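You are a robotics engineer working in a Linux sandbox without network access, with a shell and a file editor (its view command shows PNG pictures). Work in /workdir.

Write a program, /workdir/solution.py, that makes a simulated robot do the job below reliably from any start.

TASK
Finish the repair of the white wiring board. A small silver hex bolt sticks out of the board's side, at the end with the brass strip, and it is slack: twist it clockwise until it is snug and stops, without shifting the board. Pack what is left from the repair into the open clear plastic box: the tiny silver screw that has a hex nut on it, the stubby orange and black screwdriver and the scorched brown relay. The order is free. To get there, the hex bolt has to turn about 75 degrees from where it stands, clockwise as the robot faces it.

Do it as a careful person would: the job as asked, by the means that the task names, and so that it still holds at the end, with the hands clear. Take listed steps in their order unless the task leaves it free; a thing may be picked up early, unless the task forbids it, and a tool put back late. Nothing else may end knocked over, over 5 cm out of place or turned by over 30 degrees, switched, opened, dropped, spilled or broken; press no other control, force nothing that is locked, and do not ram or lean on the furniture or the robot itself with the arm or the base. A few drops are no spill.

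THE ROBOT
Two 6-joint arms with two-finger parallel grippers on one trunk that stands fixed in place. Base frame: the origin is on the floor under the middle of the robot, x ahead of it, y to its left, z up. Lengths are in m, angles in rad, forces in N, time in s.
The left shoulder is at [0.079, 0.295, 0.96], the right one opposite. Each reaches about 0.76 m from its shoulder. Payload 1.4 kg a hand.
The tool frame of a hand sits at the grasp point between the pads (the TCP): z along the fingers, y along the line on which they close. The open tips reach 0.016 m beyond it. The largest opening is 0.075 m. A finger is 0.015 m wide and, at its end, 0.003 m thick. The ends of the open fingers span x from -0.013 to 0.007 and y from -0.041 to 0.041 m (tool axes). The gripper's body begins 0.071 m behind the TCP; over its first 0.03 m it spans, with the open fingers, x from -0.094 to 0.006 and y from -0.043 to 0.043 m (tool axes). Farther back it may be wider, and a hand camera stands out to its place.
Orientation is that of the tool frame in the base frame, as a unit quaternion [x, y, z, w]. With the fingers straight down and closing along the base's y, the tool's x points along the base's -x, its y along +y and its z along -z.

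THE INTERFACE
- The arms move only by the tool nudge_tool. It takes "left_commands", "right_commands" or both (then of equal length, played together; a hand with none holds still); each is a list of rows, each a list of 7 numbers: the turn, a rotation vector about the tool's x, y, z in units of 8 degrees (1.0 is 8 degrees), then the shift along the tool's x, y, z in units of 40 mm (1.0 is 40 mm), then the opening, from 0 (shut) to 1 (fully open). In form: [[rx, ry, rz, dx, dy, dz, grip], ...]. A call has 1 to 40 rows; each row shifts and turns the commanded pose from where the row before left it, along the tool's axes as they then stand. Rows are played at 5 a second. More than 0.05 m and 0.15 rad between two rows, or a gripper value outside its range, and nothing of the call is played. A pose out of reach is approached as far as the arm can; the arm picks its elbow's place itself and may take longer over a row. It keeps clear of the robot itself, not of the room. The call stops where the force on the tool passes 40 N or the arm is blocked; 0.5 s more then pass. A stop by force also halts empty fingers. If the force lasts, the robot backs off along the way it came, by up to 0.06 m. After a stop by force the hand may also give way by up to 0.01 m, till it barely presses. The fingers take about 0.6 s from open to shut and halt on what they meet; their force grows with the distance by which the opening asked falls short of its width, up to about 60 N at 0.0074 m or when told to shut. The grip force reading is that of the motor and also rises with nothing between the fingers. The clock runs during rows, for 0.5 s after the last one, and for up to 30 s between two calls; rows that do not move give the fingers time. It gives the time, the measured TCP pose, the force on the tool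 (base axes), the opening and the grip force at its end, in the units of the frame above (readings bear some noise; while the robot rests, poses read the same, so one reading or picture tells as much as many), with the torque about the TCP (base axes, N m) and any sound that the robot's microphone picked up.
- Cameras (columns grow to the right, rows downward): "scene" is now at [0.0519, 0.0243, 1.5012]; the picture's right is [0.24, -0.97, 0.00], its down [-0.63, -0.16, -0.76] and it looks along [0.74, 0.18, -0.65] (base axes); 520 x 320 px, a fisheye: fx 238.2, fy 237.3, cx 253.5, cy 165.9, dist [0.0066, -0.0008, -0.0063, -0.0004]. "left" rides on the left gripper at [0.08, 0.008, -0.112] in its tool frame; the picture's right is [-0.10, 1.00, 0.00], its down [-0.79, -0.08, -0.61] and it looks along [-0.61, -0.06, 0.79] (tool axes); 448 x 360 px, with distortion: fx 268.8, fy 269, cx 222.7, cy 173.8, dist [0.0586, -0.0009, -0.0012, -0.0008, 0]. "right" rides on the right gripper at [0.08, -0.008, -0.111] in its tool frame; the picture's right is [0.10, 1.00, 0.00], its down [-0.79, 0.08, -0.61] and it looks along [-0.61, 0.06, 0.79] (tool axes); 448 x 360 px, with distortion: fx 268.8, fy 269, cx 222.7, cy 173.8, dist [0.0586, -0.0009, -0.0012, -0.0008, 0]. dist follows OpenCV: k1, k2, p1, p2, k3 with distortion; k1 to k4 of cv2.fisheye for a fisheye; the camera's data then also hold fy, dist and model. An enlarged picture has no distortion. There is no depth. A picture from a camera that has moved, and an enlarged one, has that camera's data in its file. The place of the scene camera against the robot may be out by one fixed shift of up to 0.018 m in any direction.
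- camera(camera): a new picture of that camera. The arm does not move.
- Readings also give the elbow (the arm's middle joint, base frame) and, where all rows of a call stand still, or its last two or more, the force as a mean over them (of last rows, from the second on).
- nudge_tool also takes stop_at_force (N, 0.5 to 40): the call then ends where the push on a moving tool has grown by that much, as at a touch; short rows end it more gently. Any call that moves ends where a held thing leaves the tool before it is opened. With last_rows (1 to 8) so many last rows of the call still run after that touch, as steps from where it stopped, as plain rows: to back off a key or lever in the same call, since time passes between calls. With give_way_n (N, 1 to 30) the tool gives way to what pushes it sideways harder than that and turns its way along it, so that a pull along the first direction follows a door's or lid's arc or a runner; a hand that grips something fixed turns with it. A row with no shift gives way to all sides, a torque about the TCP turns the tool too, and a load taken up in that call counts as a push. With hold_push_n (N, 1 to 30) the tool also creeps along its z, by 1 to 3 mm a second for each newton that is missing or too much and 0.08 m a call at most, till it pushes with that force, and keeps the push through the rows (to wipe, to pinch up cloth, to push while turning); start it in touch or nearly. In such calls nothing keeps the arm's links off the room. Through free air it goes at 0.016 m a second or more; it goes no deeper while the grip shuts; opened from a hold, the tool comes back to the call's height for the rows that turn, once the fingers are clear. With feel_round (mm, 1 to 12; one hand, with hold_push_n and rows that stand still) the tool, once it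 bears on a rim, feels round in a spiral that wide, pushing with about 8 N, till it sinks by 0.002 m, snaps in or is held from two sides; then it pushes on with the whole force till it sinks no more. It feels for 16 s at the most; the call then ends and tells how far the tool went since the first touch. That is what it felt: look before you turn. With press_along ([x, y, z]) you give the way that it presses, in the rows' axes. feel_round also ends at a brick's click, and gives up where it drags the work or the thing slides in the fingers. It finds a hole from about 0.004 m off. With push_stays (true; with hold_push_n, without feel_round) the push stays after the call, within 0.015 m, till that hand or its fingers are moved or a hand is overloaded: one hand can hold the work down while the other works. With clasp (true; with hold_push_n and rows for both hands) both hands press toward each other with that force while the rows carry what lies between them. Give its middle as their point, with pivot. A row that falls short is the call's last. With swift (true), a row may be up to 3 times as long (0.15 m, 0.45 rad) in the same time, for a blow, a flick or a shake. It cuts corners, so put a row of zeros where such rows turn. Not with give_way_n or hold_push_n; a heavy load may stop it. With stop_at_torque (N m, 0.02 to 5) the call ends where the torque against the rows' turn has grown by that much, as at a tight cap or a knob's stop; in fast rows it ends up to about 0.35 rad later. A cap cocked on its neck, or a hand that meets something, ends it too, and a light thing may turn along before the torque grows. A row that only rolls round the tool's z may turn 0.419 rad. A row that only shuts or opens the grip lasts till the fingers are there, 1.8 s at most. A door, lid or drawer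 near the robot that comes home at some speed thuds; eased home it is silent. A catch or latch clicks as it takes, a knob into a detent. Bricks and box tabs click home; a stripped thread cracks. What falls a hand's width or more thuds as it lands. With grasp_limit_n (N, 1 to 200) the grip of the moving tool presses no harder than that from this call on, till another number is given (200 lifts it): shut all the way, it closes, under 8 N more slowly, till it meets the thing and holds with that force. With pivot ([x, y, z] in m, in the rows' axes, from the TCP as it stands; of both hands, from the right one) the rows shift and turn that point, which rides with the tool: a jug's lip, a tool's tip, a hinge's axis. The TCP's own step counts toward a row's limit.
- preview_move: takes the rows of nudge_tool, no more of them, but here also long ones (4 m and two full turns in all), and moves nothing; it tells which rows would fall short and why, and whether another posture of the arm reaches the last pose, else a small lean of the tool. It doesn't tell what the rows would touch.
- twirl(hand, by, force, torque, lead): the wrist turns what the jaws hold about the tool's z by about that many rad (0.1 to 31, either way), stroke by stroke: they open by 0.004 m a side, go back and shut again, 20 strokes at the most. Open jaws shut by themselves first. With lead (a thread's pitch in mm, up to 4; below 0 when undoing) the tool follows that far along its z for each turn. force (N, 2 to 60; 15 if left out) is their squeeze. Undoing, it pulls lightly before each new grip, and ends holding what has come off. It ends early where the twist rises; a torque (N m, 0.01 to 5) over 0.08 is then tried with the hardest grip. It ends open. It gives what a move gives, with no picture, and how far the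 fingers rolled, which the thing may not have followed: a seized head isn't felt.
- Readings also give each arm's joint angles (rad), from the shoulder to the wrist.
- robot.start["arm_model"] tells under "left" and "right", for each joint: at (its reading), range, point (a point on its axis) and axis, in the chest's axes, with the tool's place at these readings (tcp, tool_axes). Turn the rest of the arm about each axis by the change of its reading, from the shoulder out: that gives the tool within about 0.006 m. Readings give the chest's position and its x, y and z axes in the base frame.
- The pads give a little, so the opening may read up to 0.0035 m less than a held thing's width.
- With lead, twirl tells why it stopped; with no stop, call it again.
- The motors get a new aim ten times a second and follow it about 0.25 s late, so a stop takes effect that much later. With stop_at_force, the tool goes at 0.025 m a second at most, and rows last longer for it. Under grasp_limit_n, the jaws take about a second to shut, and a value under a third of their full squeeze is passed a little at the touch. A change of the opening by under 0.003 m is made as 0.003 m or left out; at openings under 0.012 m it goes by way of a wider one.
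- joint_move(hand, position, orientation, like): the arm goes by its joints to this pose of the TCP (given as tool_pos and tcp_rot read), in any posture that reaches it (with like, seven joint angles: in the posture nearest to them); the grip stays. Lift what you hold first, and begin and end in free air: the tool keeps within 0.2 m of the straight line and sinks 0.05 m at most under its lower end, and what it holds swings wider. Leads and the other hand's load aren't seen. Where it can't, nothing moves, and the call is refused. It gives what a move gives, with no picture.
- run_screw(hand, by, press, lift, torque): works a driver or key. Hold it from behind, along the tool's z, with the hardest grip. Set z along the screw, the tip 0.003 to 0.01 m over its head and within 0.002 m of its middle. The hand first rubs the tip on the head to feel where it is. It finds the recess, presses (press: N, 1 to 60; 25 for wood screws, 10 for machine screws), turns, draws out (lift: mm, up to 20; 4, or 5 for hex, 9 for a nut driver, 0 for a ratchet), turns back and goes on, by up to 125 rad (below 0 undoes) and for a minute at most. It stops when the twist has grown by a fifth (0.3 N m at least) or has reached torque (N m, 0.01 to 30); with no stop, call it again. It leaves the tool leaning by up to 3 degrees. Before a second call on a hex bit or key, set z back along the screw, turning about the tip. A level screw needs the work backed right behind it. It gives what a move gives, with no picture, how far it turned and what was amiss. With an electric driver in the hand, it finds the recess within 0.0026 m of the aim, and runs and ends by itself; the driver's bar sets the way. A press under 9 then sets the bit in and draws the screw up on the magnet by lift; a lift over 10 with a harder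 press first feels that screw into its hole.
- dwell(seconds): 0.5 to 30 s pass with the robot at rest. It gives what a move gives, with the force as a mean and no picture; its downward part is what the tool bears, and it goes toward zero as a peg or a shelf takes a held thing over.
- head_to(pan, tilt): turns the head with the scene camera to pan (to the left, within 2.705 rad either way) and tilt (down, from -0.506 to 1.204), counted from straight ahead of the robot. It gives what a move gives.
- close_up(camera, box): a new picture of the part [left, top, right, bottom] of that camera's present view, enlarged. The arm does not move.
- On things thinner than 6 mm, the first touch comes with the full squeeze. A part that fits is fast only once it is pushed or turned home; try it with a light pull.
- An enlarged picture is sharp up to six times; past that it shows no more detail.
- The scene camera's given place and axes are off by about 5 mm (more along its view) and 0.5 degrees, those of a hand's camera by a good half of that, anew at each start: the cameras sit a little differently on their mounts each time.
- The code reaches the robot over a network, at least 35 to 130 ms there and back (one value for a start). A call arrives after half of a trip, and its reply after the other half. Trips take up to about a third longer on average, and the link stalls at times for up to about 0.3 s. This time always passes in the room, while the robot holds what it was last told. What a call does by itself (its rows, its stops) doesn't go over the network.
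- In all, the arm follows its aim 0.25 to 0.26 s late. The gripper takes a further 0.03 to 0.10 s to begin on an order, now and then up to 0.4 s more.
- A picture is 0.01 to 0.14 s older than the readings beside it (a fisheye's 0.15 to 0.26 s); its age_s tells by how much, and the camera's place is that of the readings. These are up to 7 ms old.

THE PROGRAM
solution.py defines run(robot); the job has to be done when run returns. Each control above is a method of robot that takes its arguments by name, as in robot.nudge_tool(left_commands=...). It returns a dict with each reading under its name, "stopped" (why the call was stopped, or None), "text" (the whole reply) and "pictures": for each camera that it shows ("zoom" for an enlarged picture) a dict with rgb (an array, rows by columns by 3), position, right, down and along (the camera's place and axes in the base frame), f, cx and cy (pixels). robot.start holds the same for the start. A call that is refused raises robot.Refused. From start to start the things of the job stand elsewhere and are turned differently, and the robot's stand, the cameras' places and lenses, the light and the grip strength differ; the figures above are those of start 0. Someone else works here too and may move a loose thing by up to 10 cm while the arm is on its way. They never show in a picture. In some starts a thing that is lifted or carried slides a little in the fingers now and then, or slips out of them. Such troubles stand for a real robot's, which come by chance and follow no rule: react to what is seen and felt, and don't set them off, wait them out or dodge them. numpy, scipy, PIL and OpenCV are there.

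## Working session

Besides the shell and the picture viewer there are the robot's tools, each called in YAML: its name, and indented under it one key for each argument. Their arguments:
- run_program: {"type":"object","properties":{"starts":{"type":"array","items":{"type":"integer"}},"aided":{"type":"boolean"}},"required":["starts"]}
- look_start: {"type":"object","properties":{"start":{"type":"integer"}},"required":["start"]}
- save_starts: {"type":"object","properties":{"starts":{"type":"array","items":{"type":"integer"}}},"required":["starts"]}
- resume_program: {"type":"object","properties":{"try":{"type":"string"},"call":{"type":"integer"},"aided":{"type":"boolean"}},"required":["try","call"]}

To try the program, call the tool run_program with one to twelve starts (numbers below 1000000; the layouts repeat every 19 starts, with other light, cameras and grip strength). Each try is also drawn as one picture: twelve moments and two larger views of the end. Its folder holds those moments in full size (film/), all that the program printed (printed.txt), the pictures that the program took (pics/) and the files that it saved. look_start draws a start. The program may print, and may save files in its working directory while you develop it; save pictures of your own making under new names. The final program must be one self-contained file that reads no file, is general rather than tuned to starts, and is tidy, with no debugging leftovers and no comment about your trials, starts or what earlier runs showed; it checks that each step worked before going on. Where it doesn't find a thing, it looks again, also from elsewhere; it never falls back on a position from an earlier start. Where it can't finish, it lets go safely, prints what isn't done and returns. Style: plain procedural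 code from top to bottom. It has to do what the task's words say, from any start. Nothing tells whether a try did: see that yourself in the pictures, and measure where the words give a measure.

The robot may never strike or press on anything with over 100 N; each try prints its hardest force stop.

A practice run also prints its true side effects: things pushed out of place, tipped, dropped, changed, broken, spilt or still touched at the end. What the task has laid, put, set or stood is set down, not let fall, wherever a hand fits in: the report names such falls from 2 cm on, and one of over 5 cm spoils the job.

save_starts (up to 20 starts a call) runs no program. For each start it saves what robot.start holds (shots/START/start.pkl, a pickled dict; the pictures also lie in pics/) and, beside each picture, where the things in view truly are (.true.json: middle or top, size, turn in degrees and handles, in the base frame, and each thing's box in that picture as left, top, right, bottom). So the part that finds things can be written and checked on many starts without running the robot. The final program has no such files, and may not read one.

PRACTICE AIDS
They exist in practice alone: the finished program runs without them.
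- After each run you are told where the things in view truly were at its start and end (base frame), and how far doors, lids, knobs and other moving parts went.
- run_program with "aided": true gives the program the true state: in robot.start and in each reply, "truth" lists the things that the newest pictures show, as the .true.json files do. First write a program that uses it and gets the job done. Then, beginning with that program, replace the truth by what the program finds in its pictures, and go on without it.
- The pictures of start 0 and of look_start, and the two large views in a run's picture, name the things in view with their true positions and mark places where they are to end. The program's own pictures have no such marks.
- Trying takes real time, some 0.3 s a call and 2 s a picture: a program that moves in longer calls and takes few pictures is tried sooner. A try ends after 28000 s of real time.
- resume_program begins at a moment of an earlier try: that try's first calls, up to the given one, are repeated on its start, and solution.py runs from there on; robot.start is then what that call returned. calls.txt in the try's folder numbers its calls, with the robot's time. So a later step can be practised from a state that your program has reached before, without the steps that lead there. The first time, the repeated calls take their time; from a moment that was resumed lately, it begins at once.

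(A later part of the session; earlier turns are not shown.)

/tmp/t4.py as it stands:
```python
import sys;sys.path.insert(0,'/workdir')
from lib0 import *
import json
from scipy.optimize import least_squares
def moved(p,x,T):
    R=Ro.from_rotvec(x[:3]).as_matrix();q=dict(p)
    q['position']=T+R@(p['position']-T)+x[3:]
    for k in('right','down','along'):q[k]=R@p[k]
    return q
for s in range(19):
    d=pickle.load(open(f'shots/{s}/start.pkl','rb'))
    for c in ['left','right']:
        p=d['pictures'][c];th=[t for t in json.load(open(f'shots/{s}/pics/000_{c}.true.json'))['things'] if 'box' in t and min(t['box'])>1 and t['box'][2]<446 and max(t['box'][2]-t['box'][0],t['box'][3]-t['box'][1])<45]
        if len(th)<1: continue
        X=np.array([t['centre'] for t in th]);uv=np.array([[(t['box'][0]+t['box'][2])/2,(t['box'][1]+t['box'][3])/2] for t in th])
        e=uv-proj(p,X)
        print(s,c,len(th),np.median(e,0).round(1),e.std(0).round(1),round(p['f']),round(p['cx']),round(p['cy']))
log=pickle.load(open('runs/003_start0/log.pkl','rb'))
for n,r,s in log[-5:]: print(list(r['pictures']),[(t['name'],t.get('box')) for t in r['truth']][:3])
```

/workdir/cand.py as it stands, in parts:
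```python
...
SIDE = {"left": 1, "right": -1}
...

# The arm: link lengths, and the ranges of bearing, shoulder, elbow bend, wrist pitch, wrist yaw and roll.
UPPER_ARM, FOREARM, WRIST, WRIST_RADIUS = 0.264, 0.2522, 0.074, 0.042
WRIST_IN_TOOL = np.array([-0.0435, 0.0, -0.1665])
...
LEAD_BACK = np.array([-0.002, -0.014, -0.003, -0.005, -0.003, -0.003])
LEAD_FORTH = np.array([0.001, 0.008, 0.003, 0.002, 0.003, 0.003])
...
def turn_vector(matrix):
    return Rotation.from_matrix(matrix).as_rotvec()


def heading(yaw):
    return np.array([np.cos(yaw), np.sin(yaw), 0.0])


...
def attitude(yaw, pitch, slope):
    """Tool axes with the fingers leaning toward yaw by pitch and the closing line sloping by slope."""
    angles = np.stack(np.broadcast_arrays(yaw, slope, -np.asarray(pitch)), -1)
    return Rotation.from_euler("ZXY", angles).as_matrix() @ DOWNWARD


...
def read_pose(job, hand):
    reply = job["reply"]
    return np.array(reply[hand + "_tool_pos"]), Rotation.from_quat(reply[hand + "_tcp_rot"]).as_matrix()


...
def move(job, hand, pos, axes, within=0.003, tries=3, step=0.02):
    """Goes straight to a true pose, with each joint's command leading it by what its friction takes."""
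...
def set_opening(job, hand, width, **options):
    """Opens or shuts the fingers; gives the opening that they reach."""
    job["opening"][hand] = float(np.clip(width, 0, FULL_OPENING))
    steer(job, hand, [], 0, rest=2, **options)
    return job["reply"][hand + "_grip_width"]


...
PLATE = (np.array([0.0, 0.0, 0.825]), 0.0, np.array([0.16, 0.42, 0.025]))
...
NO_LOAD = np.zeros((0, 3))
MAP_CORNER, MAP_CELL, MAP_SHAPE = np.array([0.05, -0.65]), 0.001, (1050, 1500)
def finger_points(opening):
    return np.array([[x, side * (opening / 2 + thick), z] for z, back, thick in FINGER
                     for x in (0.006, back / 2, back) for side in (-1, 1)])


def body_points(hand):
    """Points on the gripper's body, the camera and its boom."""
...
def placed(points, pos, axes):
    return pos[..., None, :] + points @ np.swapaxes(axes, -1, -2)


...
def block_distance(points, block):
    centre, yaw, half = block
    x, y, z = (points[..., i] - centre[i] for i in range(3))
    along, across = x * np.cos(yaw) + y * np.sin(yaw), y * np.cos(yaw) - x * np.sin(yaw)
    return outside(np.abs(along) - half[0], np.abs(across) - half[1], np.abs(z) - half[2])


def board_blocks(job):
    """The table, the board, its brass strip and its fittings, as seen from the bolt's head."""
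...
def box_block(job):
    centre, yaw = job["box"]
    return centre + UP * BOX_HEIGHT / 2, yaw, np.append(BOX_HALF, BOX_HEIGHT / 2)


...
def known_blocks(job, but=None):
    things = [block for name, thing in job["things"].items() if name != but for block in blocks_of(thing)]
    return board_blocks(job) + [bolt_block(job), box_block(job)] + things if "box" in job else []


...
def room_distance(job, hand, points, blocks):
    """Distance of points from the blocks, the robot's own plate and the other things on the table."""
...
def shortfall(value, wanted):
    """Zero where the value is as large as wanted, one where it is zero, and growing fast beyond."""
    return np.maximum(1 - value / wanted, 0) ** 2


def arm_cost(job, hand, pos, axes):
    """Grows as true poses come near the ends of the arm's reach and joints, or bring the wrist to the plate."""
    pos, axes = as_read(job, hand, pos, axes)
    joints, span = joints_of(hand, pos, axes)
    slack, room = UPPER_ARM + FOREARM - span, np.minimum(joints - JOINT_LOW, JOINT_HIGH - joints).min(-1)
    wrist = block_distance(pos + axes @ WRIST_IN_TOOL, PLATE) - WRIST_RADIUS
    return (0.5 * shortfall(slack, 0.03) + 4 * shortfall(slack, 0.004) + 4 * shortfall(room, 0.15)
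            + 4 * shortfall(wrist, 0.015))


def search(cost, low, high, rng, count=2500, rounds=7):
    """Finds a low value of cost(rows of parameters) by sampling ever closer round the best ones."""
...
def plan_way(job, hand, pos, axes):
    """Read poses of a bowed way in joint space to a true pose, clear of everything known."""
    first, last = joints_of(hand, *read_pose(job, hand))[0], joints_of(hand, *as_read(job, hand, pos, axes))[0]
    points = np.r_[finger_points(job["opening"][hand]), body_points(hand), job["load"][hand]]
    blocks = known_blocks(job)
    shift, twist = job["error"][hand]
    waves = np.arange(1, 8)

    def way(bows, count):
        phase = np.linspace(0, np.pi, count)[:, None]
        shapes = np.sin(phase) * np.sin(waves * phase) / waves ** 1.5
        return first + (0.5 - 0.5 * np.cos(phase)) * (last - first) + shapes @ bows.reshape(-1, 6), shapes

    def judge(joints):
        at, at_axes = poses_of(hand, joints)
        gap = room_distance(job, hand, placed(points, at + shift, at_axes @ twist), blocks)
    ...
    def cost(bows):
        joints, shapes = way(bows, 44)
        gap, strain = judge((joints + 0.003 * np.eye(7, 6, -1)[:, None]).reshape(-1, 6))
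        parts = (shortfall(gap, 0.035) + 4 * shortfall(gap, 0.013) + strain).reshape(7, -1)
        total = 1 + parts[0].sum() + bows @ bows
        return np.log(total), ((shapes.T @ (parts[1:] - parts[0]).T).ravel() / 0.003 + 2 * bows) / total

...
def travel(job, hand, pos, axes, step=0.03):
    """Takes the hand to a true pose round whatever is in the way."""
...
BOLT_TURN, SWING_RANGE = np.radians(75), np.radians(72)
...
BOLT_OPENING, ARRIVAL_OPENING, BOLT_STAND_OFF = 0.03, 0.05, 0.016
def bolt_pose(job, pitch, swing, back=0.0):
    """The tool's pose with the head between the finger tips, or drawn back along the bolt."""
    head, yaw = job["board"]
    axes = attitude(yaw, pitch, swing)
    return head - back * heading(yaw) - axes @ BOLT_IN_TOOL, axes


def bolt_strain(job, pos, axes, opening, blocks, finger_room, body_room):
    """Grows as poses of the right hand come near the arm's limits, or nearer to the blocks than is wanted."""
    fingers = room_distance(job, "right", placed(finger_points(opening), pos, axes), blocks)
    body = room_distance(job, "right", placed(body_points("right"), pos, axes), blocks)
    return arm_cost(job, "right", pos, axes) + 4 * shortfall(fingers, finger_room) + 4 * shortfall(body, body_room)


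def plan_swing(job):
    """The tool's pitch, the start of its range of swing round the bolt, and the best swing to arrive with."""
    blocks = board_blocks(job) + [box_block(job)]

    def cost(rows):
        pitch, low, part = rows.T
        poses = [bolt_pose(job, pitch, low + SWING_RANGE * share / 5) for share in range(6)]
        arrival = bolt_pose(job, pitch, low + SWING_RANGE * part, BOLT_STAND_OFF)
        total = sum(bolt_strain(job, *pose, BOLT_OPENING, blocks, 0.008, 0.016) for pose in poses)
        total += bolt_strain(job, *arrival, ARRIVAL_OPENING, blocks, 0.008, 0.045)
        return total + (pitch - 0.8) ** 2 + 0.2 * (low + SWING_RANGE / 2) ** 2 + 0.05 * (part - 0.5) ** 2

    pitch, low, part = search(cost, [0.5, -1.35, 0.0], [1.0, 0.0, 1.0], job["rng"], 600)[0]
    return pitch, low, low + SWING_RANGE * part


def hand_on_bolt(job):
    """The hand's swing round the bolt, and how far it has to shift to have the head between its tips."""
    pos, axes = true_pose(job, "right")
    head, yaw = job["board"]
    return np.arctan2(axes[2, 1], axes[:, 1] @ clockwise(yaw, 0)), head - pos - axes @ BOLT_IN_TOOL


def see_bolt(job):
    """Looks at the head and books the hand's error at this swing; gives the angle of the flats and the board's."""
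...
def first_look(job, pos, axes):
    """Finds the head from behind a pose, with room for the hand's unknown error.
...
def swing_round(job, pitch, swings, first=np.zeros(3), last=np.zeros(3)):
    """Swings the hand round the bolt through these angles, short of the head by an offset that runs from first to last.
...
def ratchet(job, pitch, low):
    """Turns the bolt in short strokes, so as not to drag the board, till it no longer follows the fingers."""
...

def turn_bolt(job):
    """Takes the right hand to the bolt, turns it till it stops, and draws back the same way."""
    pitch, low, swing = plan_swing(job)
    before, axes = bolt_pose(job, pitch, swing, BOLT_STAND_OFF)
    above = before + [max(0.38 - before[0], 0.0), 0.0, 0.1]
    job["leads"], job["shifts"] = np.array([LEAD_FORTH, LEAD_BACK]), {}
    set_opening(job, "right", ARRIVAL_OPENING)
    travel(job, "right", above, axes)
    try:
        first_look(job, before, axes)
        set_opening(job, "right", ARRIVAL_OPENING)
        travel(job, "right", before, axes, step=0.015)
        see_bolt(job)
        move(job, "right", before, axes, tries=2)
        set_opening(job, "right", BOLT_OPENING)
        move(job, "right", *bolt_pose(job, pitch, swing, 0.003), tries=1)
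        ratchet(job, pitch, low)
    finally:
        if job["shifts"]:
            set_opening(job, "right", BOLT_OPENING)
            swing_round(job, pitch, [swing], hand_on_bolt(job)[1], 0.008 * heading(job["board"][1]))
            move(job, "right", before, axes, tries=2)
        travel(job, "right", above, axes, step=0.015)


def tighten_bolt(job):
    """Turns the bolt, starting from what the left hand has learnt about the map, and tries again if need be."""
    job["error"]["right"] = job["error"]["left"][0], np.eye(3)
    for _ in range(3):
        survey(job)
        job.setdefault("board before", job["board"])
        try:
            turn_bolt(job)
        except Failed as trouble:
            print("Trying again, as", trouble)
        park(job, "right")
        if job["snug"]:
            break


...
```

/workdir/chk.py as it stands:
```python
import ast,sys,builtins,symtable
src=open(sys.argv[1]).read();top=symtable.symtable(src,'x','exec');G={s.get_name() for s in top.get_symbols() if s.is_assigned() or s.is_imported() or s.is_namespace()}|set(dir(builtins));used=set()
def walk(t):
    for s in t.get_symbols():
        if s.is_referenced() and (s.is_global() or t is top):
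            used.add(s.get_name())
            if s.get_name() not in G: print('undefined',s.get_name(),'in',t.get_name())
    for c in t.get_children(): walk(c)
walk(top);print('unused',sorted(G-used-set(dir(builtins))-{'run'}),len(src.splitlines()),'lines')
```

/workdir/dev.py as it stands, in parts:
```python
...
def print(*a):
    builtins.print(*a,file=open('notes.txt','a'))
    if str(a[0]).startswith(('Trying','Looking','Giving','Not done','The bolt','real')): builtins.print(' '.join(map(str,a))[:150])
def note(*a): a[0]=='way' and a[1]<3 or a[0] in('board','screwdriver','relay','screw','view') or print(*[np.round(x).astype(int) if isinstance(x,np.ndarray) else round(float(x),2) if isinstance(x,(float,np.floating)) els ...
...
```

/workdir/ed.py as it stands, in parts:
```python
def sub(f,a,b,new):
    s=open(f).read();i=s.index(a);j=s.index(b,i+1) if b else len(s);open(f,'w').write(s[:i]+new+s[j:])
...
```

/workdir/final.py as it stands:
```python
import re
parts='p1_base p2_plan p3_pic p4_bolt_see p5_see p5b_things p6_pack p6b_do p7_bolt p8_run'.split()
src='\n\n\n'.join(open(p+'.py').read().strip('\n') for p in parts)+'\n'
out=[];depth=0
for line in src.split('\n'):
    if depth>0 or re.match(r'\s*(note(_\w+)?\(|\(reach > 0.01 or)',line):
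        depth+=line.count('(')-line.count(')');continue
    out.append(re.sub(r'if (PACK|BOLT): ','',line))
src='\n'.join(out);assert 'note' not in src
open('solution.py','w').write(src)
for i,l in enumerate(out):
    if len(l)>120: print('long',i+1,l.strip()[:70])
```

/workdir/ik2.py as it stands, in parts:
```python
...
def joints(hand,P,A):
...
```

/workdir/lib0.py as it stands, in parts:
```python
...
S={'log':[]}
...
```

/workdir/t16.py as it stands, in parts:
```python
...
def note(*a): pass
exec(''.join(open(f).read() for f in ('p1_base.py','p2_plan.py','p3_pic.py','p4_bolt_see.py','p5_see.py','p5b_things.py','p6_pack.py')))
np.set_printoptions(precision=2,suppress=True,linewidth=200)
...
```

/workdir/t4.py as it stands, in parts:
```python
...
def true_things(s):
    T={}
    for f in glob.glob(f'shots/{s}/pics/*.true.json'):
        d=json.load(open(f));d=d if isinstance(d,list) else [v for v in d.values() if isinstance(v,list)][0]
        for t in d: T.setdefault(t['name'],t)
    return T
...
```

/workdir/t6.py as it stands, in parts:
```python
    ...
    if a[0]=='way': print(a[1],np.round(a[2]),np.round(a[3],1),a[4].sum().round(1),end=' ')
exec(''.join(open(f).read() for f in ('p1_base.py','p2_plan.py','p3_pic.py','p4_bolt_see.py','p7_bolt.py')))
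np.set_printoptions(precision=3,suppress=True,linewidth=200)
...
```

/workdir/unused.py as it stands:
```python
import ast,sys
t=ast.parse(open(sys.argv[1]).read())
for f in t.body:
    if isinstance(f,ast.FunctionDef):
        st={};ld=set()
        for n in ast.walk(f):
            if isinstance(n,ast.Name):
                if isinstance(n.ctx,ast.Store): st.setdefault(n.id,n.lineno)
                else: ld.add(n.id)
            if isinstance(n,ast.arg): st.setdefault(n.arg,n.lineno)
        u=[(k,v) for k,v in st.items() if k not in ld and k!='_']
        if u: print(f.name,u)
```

```bash
cd /workdir && python3 - <<'E'
from ed import *
f='p2_plan.py'
rep(f,'''    wrist = block_distance(pos + axes @ WRIST_IN_TOOL, PLATE) - WRIST_RADIUS
    return (0.5 * shortfall(slack, 0.03) + 4 * shortfall(slack, 0.004) + 4 * shortfall(room, 0.15)
            + 4 * shortfall(wrist, 0.015))
''','''    wrist, bearing, pitch = pos + axes @ WRIST_IN_TOOL, joints[..., 0], joints[..., 1:4].sum(-1)
    link = WRIST * np.stack([np.sin(pitch) * np.cos(bearing), np.sin(pitch) * np.sin(bearing), np.cos(pitch)], -1)
    gap = np.minimum(block_distance(wrist, PLATE) - WRIST_RADIUS, block_distance(wrist - link, PLATE) - FOREARM_RADIUS)
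    return (0.5 * shortfall(slack, 0.03) + 4 * shortfall(slack, 0.004) + 4 * shortfall(room, 0.15)
            + 4 * shortfall(gap, 0.015))
''')
rep('p1_base.py','UPPER_ARM, FOREARM, WRIST, WRIST_RADIUS = 0.264, 0.2522, 0.074, 0.042','UPPER_ARM, FOREARM, WRIST, FOREARM_RADIUS, WRIST_RADIUS = 0.264, 0.2522, 0.074, 0.06, 0.042')
rep('p1_base.py','# The arm: link lengths, and','# The arm: link lengths and radii, and')
rep(f,'''clear of everything known."""
    first, last''','''clear of everything known; short ways bow less."""
    first, last''')
rep(f,'''    waves = np.arange(1, 8)
''','''    waves, stiffness = np.arange(1, 8), 1 + 6 / (0.01 + (last - first) @ (last - first))
''')
rep(f,'''total = 1 + parts[0].sum() + bows @ bows''','''total = 1 + parts[0].sum() + stiffness * bows @ bows''')
rep(f,'''/ 0.003 + 2 * bows) / total''','''/ 0.003 + 2 * stiffness * bows) / total''')
f='p7_bolt.py'
sub(f,'def plan_swing(job):','def hand_on_bolt','''def plan_swing(job, least=-1.35, most=1.25):
    """The tool's pitch, the start of its range of swing round the bolt, and the swing to arrive with, within limits."""
    blocks = board_blocks(job) + [box_block(job)]

    def cost(rows):
        pitch, low, swing = rows.T
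        poses = [bolt_pose(job, pitch, low + SWING_RANGE * share / 5) for share in range(6)]
        total = sum(bolt_strain(job, *pose, BOLT_OPENING, blocks, 0.008, 0.016) for pose in poses)
        total += bolt_strain(job, *bolt_pose(job, pitch, swing, BOLT_STAND_OFF), ARRIVAL_OPENING, blocks, 0.008, 0.045)
        off_middle = np.abs((swing - low) / SWING_RANGE - 0.5)
        total += 0.05 * off_middle ** 2 + 20 * np.maximum(off_middle - 0.5, 0)
        return total + (pitch - 0.8) ** 2 + 0.2 * (low + SWING_RANGE / 2) ** 2

    plan = search(cost, [0.5, -1.35, least], [1.0, 0.0, most], job["rng"], 1200)[0]
    note('swing plan', np.degrees(plan), cost(plan[None])[0])
    return plan


''')
sub(f,'def turn_bolt(job):','def tighten_bolt','''def turn_bolt(job):
    """Takes the right hand to the bolt, turns it till it stops, and draws back the same way."""
    pitch, low, swing = plan_swing(job)
    before, axes = bolt_pose(job, pitch, swing, BOLT_STAND_OFF)
    above = before + [max(0.38 - before[0], 0.0), 0.0, 0.1], axes
    job["leads"], job["shifts"] = np.array([LEAD_FORTH, LEAD_BACK]), {}
    set_opening(job, "right", ARRIVAL_OPENING)
    travel(job, "right", *above)
    try:
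        first_look(job, before, axes)
        pitch, low, swing = plan_swing(job, swing - 0.15, swing + 0.15)
        before, axes = bolt_pose(job, pitch, swing, BOLT_STAND_OFF)
        set_opening(job, "right", ARRIVAL_OPENING)
        move(job, "right", before, axes, tries=1, step=0.012)
        see_bolt(job)
        move(job, "right", before, axes, tries=2)
        set_opening(job, "right", BOLT_OPENING)
        move(job, "right", *bolt_pose(job, pitch, swing, 0.003), tries=1)
        ratchet(job, pitch, low)
    finally:
        if job["shifts"]:
            set_opening(job, "right", BOLT_OPENING)
            swing_round(job, pitch, [swing], hand_on_bolt(job)[1], 0.008 * heading(job["board"][1]))
            move(job, "right", before, axes, tries=2)
        travel(job, "right", *above, step=0.015)


''')
E
python3 final.py; cp solution.py cand.py; cp clean_v1.py solution.py
cat > t55.py <<'E'
# bolt plans and ways in all layouts with random hand errors
import sys,json,numpy as np,cand as S
from t4 import true_things
np.set_printoptions(precision=0,suppress=True,linewidth=200)
for s in map(int,sys.argv[1:]):
  for rep in range(2):
    rng=np.random.default_rng(s*7+rep);T=true_things(s);b=T.get('hex bolt',{'axis':[-.7,-.7,0],'centre':[0.53,-0.2,0.714]});u=-np.array(b['axis']);yaw=np.arctan2(u[1],u[0]);H=np.array(b['centre'])-0.007*S.heading(yaw)
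    t=T['lidded parts box'];e0=rng.normal(0,.006,3);e1=rng.normal(0,.009,3)
    job={'board':(H,yaw),'box':(np.r_[t['centre'][:2],S.TABLE],np.radians(t['yaw'])),'error':{'right':(e0,np.eye(3))},'clutter':np.ones(S.MAP_SHAPE),'things':{},'rng':rng,'opening':{'right':.05},'load':{'right':S.NO_LOAD}}
    def at(p,A): job['reply']={'right_tool_pos':p-job['error']['right'][0],'right_tcp_rot':S.Rotation.from_matrix(A).as_quat()}
    def gaps(P,A,o=.05,bl=None):
        bl=bl or S.known_blocks(job)
        return '%2d %2d %.1f'%(*[1000*S.room_distance(job,'right',S.placed(p,P,A),bl).min() for p in(S.finger_points(o),S.body_points('right'))],S.arm_cost(job,'right',P,A).max())
    def way(p,A):
        try: P,AA=S.plan_way(job,'right',p,A)
        except S.Failed: return 'NO WAY'
        return 'extra %3d dip %2d [%s]'%(1000*(np.linalg.norm(np.diff(P,axis=0),axis=1).sum()-np.linalg.norm(P[-1]-P[0])),1000*(min(P[0,2],P[-1,2])-P[:,2].min()),gaps(P+job['error']['right'][0],AA))
    p0=S.plan_swing(job);before,axes=S.bolt_pose(job,p0[0],p0[2],S.BOLT_STAND_OFF);above=before+[max(.38-before[0],0),0,.1],axes
    liked=-.02*S.heading(yaw);sh=S.search(lambda x:S.bolt_strain(job,before+x,axes,.05,S.known_blocks(job),.04,.04)+600*((x-liked)**2).sum(1),[-.025,-.025,-.01],[.025]*3,rng,600)[0]
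    at(*above);w1=way(before+sh,axes);job['error']['right']=e1,np.eye(3)
    p1=S.plan_swing(job,p0[2]-.15,p0[2]+.15);sw=gaps(*S.bolt_pose(job,p1[0],p1[1]+np.linspace(0,S.SWING_RANGE,30)),.03,S.board_blocks(job))
    at(*S.bolt_pose(job,p1[0],p1[2],S.BOLT_STAND_OFF));w2=way(*above)
    print('%2d'%s,np.degrees(p0),np.degrees(p1),'in:',w1,'| swing [%s] | out:'%sw,w2,flush=True)
E
nproc; (python3 t55.py 0 1 2 3 4 5 6 7 8 > o1.txt &  python3 t55.py 9 10 11 12 13 14 15 16 17 18 > o2.txt; wait); cat o1.txt o2.txt
```

```text
2
 0 [ 39. -68. -59.] [ 39. -68. -59.] in: extra  62 dip  0 [16 18 0.0] | swing [ 7 15 0.1] | out: extra  35 dip  0 [12 13 0.0]
 0 [ 38. -68. -59.] [ 39. -68. -59.] in: extra  80 dip  0 [14 14 0.0] | swing [ 7 15 0.1] | out: extra  45 dip  0 [16 17 0.0]
 1 [ 37. -68. -61.] [ 39. -70. -63.] in: extra  75 dip  0 [10 11 0.0] | swing [ 6 11 2.0] | out: extra  87 dip  0 [10 11 0.0]
 1 [ 48. -77. -76.] [ 44. -72. -69.] in: extra  60 dip  0 [11 15 0.1] | swing [ 7 11 1.1] | out: extra 117 dip  0 [ 9 10 0.1]
 2 [ 38. -70. -64.] [ 31. -61. -56.] in: extra  77 dip  0 [11 13 0.0] | swing [ 6 28 0.2] | out: extra  49 dip  0 [16 25 0.0]
 2 [ 29. -61. -61.] [ 29. -61. -60.] in: extra  49 dip  0 [16 18 0.0] | swing [ 5 14 1.2] | out: extra  45 dip  0 [ 9 17 0.0]
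 3 [ 46. -36.   0.] [ 46. -36.   1.] in: extra   0 dip  0 [32 75 0.0] | swing [ 8 48 0.0] | out: extra   0 dip  0 [22 77 0.0]
 3 [ 46. -36.  -0.] [ 46. -36.   0.] in: extra   0 dip  0 [32 85 0.0] | swing [ 8 48 0.0] | out: extra   0 dip  0 [22 80 0.0]
 4 [ 46. -36.   0.] [ 46. -36.  -0.] in: extra   0 dip  0 [33 102 0.0] | swing [ 8 49 0.0] | out: extra   0 dip  0 [22 80 0.0]
 4 [ 46. -36.   0.] [ 46. -36.  -0.] in: extra   0 dip  0 [33 102 0.0] | swing [ 8 49 0.0] | out: extra   0 dip  0 [22 80 0.0]
 5 [ 39. -68. -57.] [ 34. -64. -61.] in: extra  39 dip  0 [21 22 0.0] | swing [ 6 17 0.4] | out: extra 107 dip  0 [12 14 0.0]
 5 [ 39. -68. -61.] [ 38. -68. -60.] in: extra  68 dip  0 [19 20 0.0] | swing [ 6 15 0.3] | out: extra  45 dip  0 [16 17 0.0]
 6 [ 33. -61. -59.] [ 34. -64. -64.] in: extra  49 dip  0 [19 20 0.0] | swing [ 6 20 0.4] | out: extra  77 dip  0 [10 13 0.0]
 6 [ 32. -62. -62.] [ 36. -64. -56.] in: extra  51 dip  0 [17 19 0.0] | swing [ 7 22 0.0] | out: extra  32 dip  0 [20 24 0.0]
 7 [ 42. -25.  13.] [ 43. -29.   9.] in: extra   5 dip  0 [20 34 0.0] | swing [ 8 42 0.0] | out: extra  79 dip 13 [20 44 0.0]
 7 [ 42. -24.  12.] [ 43. -29.   8.] in: extra   4 dip  0 [21 35 0.0] | swing [ 8 41 0.0] | out: extra  82 dip 14 [21 40 0.0]
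 8 [ 33. -64. -58.] [ 31. -65. -59.] in: extra  51 dip  0 [12 15 0.0] | swing [ 4 15 0.9] | out: extra  42 dip  0 [12 19 0.0]
 8 [ 32. -65. -59.] [ 34. -66. -66.] in: extra  36 dip  0 [13 18 0.0] | swing [ 4 11 2.0] | out: extra 106 dip  0 [ 8 14 0.7]
 9 [ 45. -27.  12.] [ 42. -24.  11.] in: extra   3 dip  0 [20 30 0.0] | swing [ 8 33 0.0] | out: extra  54 dip  6 [20 35 0.0]
 9 [ 44. -31.   4.] [ 43. -19.  12.] in: extra   4 dip  0 [23 30 0.0] | swing [ 7 26 0.0] | out: extra  54 dip  7 [21 32 0.0]
10 [ 43. -28.  10.] [ 45. -33.   3.] in: extra   1 dip  0 [28 49 0.0] | swing [ 8 34 0.0] | out: extra  58 dip 10 [22 44 0.0]
10 [ 44. -28.   8.] [ 43. -27.   8.] in: extra   1 dip  0 [28 45 0.0] | swing [ 8 40 0.0] | out: extra  45 dip  5 [21 49 0.0]
11 [ 48. -49. -14.] [ 49. -54. -18.] in: extra   0 dip  0 [34 107 0.0] | swing [ 8 50 0.0] | out: extra  33 dip  3 [21 90 0.0]
11 [ 48. -51. -17.] [ 48. -53. -20.] in: extra   0 dip  0 [34 107 0.0] | swing [ 8 53 0.0] | out: extra  38 dip  3 [20 90 0.0]
12 [ 40. -69. -65.] [ 35. -68. -66.] in: extra 123 dip  6 [10 10 0.0] | swing [ 4 11 1.9] | out: extra  74 dip  0 [ 7 15 1.2]
12 [ 38. -69. -15.] [ 38. -68. -13.] in: extra 189 dip  0 [ 9  9 0.1] | swing [ 6 15 1.6] | out: extra 159 dip  0 [11 12 0.0]
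13 [ 45. -28.   8.] [ 44. -29.   9.] in: extra   2 dip  0 [23 34 0.0] | swing [ 8 38 0.0] | out: extra  62 dip  9 [21 38 0.0]
13 [ 45. -33.   4.] [ 43. -28.   7.] in: extra   2 dip  0 [25 44 0.0] | swing [ 8 40 0.0] | out: extra  58 dip  8 [22 48 0.0]
14 [ 43. -25.  11.] [ 43. -19.  18.] in: extra   2 dip  0 [24 56 0.0] | swing [ 7 26 0.0] | out: extra  51 dip  6 [21 52 0.0]
14 [ 43. -25.  11.] [ 43. -17.  13.] in: extra   2 dip  0 [24 48 0.0] | swing [ 7 23 0.0] | out: extra  46 dip  5 [21 52 0.0]
15 [ 43. -18.  18.] [ 43. -19.  22.] in: extra  10 dip  0 [20 52 0.0] | swing [ 7 26 0.0] | out: extra  84 dip 14 [20 47 0.0]
15 [ 42. -22.  15.] [ 44. -26.  12.] in: extra   9 dip  0 [20 41 0.0] | swing [ 8 28 0.0] | out: extra  83 dip 16 [20 36 0.0]
16 [ 50. -49. -13.] [ 49. -46. -10.] in: extra   0 dip  0 [34 108 0.0] | swing [ 8 57 0.0] | out: extra  39 dip  7 [21 90 0.0]
16 [ 48. -44.  -9.] [ 51. -54. -17.] in: extra   0 dip  0 [34 107 0.0] | swing [ 8 52 0.0] | out: extra   0 dip  0 [21 90 0.0]
17 [ 46. -36.   0.] [ 45. -35.   1.] in: extra   0 dip  0 [32 77 0.0] | swing [ 8 47 0.0] | out: extra  40 dip  7 [22 77 0.0]
17 [ 46. -35.   1.] [ 46. -36.  -0.] in: extra   0 dip  0 [31 78 0.0] | swing [ 8 49 0.0] | out: extra  46 dip 10 [22 77 0.0]
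18 [ 46. -36.  -0.] [ 46. -36.  -0.] in: extra   0 dip  0 [34 102 0.0] | swing [ 8 49 0.0] | out: extra   0 dip  0 [22 81 0.0]
18 [ 46. -36.  -1.] [ 46. -36.   0.] in: extra   0 dip  0 [34 102 0.0] | swing [ 8 49 0.0] | out: extra  36 dip  4 [22 80 0.0]
```

```bash
cd /workdir && cp cand.py solution.py && cat >> solution.py <<'E'


def run(robot):
    import re
    job = {"robot": robot, "reply": robot.start, "rng": np.random.default_rng(0), "opening": dict.fromkeys(SIDE, 0.05), "load": dict.fromkeys(SIDE, NO_LOAD),
           "error": dict.fromkeys(SIDE, (np.zeros(3), np.eye(3))), "clutter": np.ones(MAP_SHAPE), "things": {}}
    job["command"] = {hand: read_pose(job, hand) for hand in SIDE}
    travel(job, "right", np.array([0.4, -0.17, 0.84]), attitude(0, 0.63, -0.9))
    C = np.array([0.088, -0.009, -0.122])
    for pitch, swing in ((36, -60), (38, -20), (30, -50)):
        A = attitude(-0.07, *np.radians([pitch, swing]))
        out = []
        for start, way in [((x, 0.75), (0, 1)) for x in (0.15, 0.165, 0.175, 0.182)] + [((0.215, z), (-1, 0)) for z in (0.775, 0.785, 0.8, 0.82)]:
            y = -0.17 + (A @ C)[1]
            P = [np.array([0.24, y, start[1]])] + [np.array([start[0] + way[0] * 0.0015 * i, y, start[1] + way[1] * 0.0015 * i]) for i in range(37)]
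            pos, axes = job["command"]["right"]
            rows = [[*(turn_vector(axes.T @ A) / np.radians(8)).tolist(), 0, 0, 0, 0.66]]
            for p in P:
                rows.append([0, 0, 0, *(A.T @ (p - A @ C - pos) / 0.04).tolist(), 0.66])
                pos = p - A @ C
            t = robot.preview_move(right_commands=rows)["text"]
            m = re.search(r"row (\d+)", t)
            if not m:
                out.append("free")
                continue
            i = int(m.group(1)) - 2
            gap = block_distance(placed(body_points("right"), P[i] - A @ C, A), PLATE).min()
            out.append("%d:(%.0f,%.0f) gap %.0f%s" % (i, P[i][0] * 1000, P[i][2] * 1000, gap * 1000, "" if "body" in t[:260] else "?"))
        print(pitch, swing, *out, sep="; ")
E
```

```text
(no output)
```

resume_program:
  try: "026_start305"
  call: 13

```text
start 305: the program ran to its end; ended at 45 s after 26 calls; force stops 0; side effects: none; picture: runs/027_start305/film.png
truly, at the start (base frame, m): hex bolt middle [0.307, -0.17, 0.714], turned to 75.0 degrees (shut 0.0, open 1800.0); spare screw with nut middle [0.506, 0.192, 0.712], turned -177.0 degrees; lidded parts box middle [0.51, -0.037, 0.735], turned -173.0 degrees; stubby screwdriver middle [0.577, 0.149, 0.721], turned -151.0 degrees; scorched relay middle [0.687, 0.126, 0.716], turned 65.0 degrees; yellow wire length middle [0.358, -0.329, 0.767], turned to 0.0 degrees (shut 0.0, open 110.0); board wire middle [0.384, -0.343, 0.77], turned 176.0 degrees; board wire middle [0.377, -0.321, 0.761], turned 176.0 degrees; short clear terminal cover middle [0.38, -0.354, 0.75], turned 176.0 degrees; eighth rear relay base middle [0.352, -0.338, 0.738], slid to -0.0 (shut 0.0, open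 0.0); yellow wire length middle [0.417, -0.327, 0.771], turned to -0.0 degrees (shut 0.0, open 110.0); yellow wire length middle [0.351, -0.295, 0.757], turned to 0.0 degrees (shut 0.0, open 110.0); black wire length middle [0.401, -0.324, 0.762], turned to -0.0 degrees (shut 0.0, open 110.0); plug-in relay middle [0.437, -0.344, 0.767], turned 176.0 degrees; black wire length middle [0.374, -0.297, 0.753], turned to -0.0 degrees (shut 0.0, open 110.0); black wire length middle [0.381, -0.304, 0.744], turned to 0.0 degrees (shut 0.0, open 110.0)
truly, at the end (base frame, m): spare screw with nut middle [0.506, 0.192, 0.712], turned -177.0 degrees; lidded parts box middle [0.51, -0.037, 0.735], turned -173.0 degrees; stubby screwdriver middle [0.577, 0.149, 0.721], turned -151.0 degrees; scorched relay middle [0.687, 0.126, 0.716], turned 65.0 degrees; plug-in relay middle [0.389, -0.229, 0.767], turned 176.0 degrees; plug-in relay middle [0.413, -0.23, 0.767], turned 176.0 degrees; plug-in relay middle [0.366, -0.227, 0.767], turned 176.0 degrees; eighth front relay base middle [0.389, -0.229, 0.739], slid to 0.0 (shut 0.0, open 0.0); seventh front relay base middle [0.413, -0.23, 0.739], slid to 0.0 (shut 0.0, open 0.0); ninth front relay base middle [0.366, -0.227, 0.739], slid to 0.0 (shut 0.0, open 0.0); sixth front relay base middle [0.439, -0.232, 0.738], slid to -0.0 (shut 0.0, open 0.0); plug-in relay middle [0.496, -0.236, 0.767], turned 176.0 degrees; fifth front relay base middle [0.469, -0.234, 0.738], slid to 0.0 (shut 0.0, open 0.0); black wire length middle [0.426, -0.273, 0.744], turned to 0.1 degrees (shut 0.0, open 110.0); yellow wire length middle [0.433, -0.273, 0.744], turned to -0.0 degrees (shut 0.0, open 110.0); blue wire length middle [0.44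, -0.274, 0.744], turned to 0.0 degrees (shut 0.0, open 110.0)
truly, parts that move: hex bolt turns from 0 (shut) to 1800 (open) degrees: 75 at the start, 75 to 75 on the way, 75 at the end; yellow wire length turns from 0 (shut) to 110 (open) degrees: 0 at the start, 0 to 0 on the way, 0 at the end; eighth rear relay base slides from 0 (shut) to 0 (open) mm: -0 at the start, -0 to -0 on the way, -0 at the end; yellow wire length turns from 0 (shut) to 110 (open) degrees: -0 at the start, -0 to -0 on the way, -0 at the end; yellow wire length turns from 0 (shut) to 110 (open) degrees: 0 at the start, 0 to 0 on the way, 0 at the end; black wire length turns from 0 (shut) to 110 (open) degrees: -0 at the start, -0 to -0 on the way, -0 at the end; black wire length turns from 0 (shut) to 110 (open) degrees: -0 at the start, -0 to -0 on the way, -0 at the end; black wire length turns from 0 (shut) to 110 (open) degrees: 0 at the start, 0 to 0 on the way, 0 at the end
36; -60; 18:(150,776) gap 4; 18:(165,776) gap 4; 25:(175,786) gap 4; free; 34:(165,775) gap 4; 30:(172,785) gap 1; 29:(173,800) gap -4; 29:(173,820) gap -4
38; -20; 17:(150,774) gap 7; 17:(165,774) gap 7; free; free; 34:(165,775) gap 6; 32:(168,785) gap -4; 30:(172,800) gap -1; 30:(172,820) gap -5
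30; -50; 18:(150,776) gap 2; 19:(165,777) gap 1; 36:(175,802) gap -3; free; 35:(164,775) gap 3; 31:(170,785) gap 1; 29:(173,800) gap -5; 29:(173,820) gap -5
```

```bash
cd /workdir && python3 final.py && python3 chk.py solution.py; python3 unused.py solution.py; wc -l solution.py; cmp solution.py cand.py && echo same
```

```text
unused ['screw_shape'] 1741 lines
1741 solution.py
same
```

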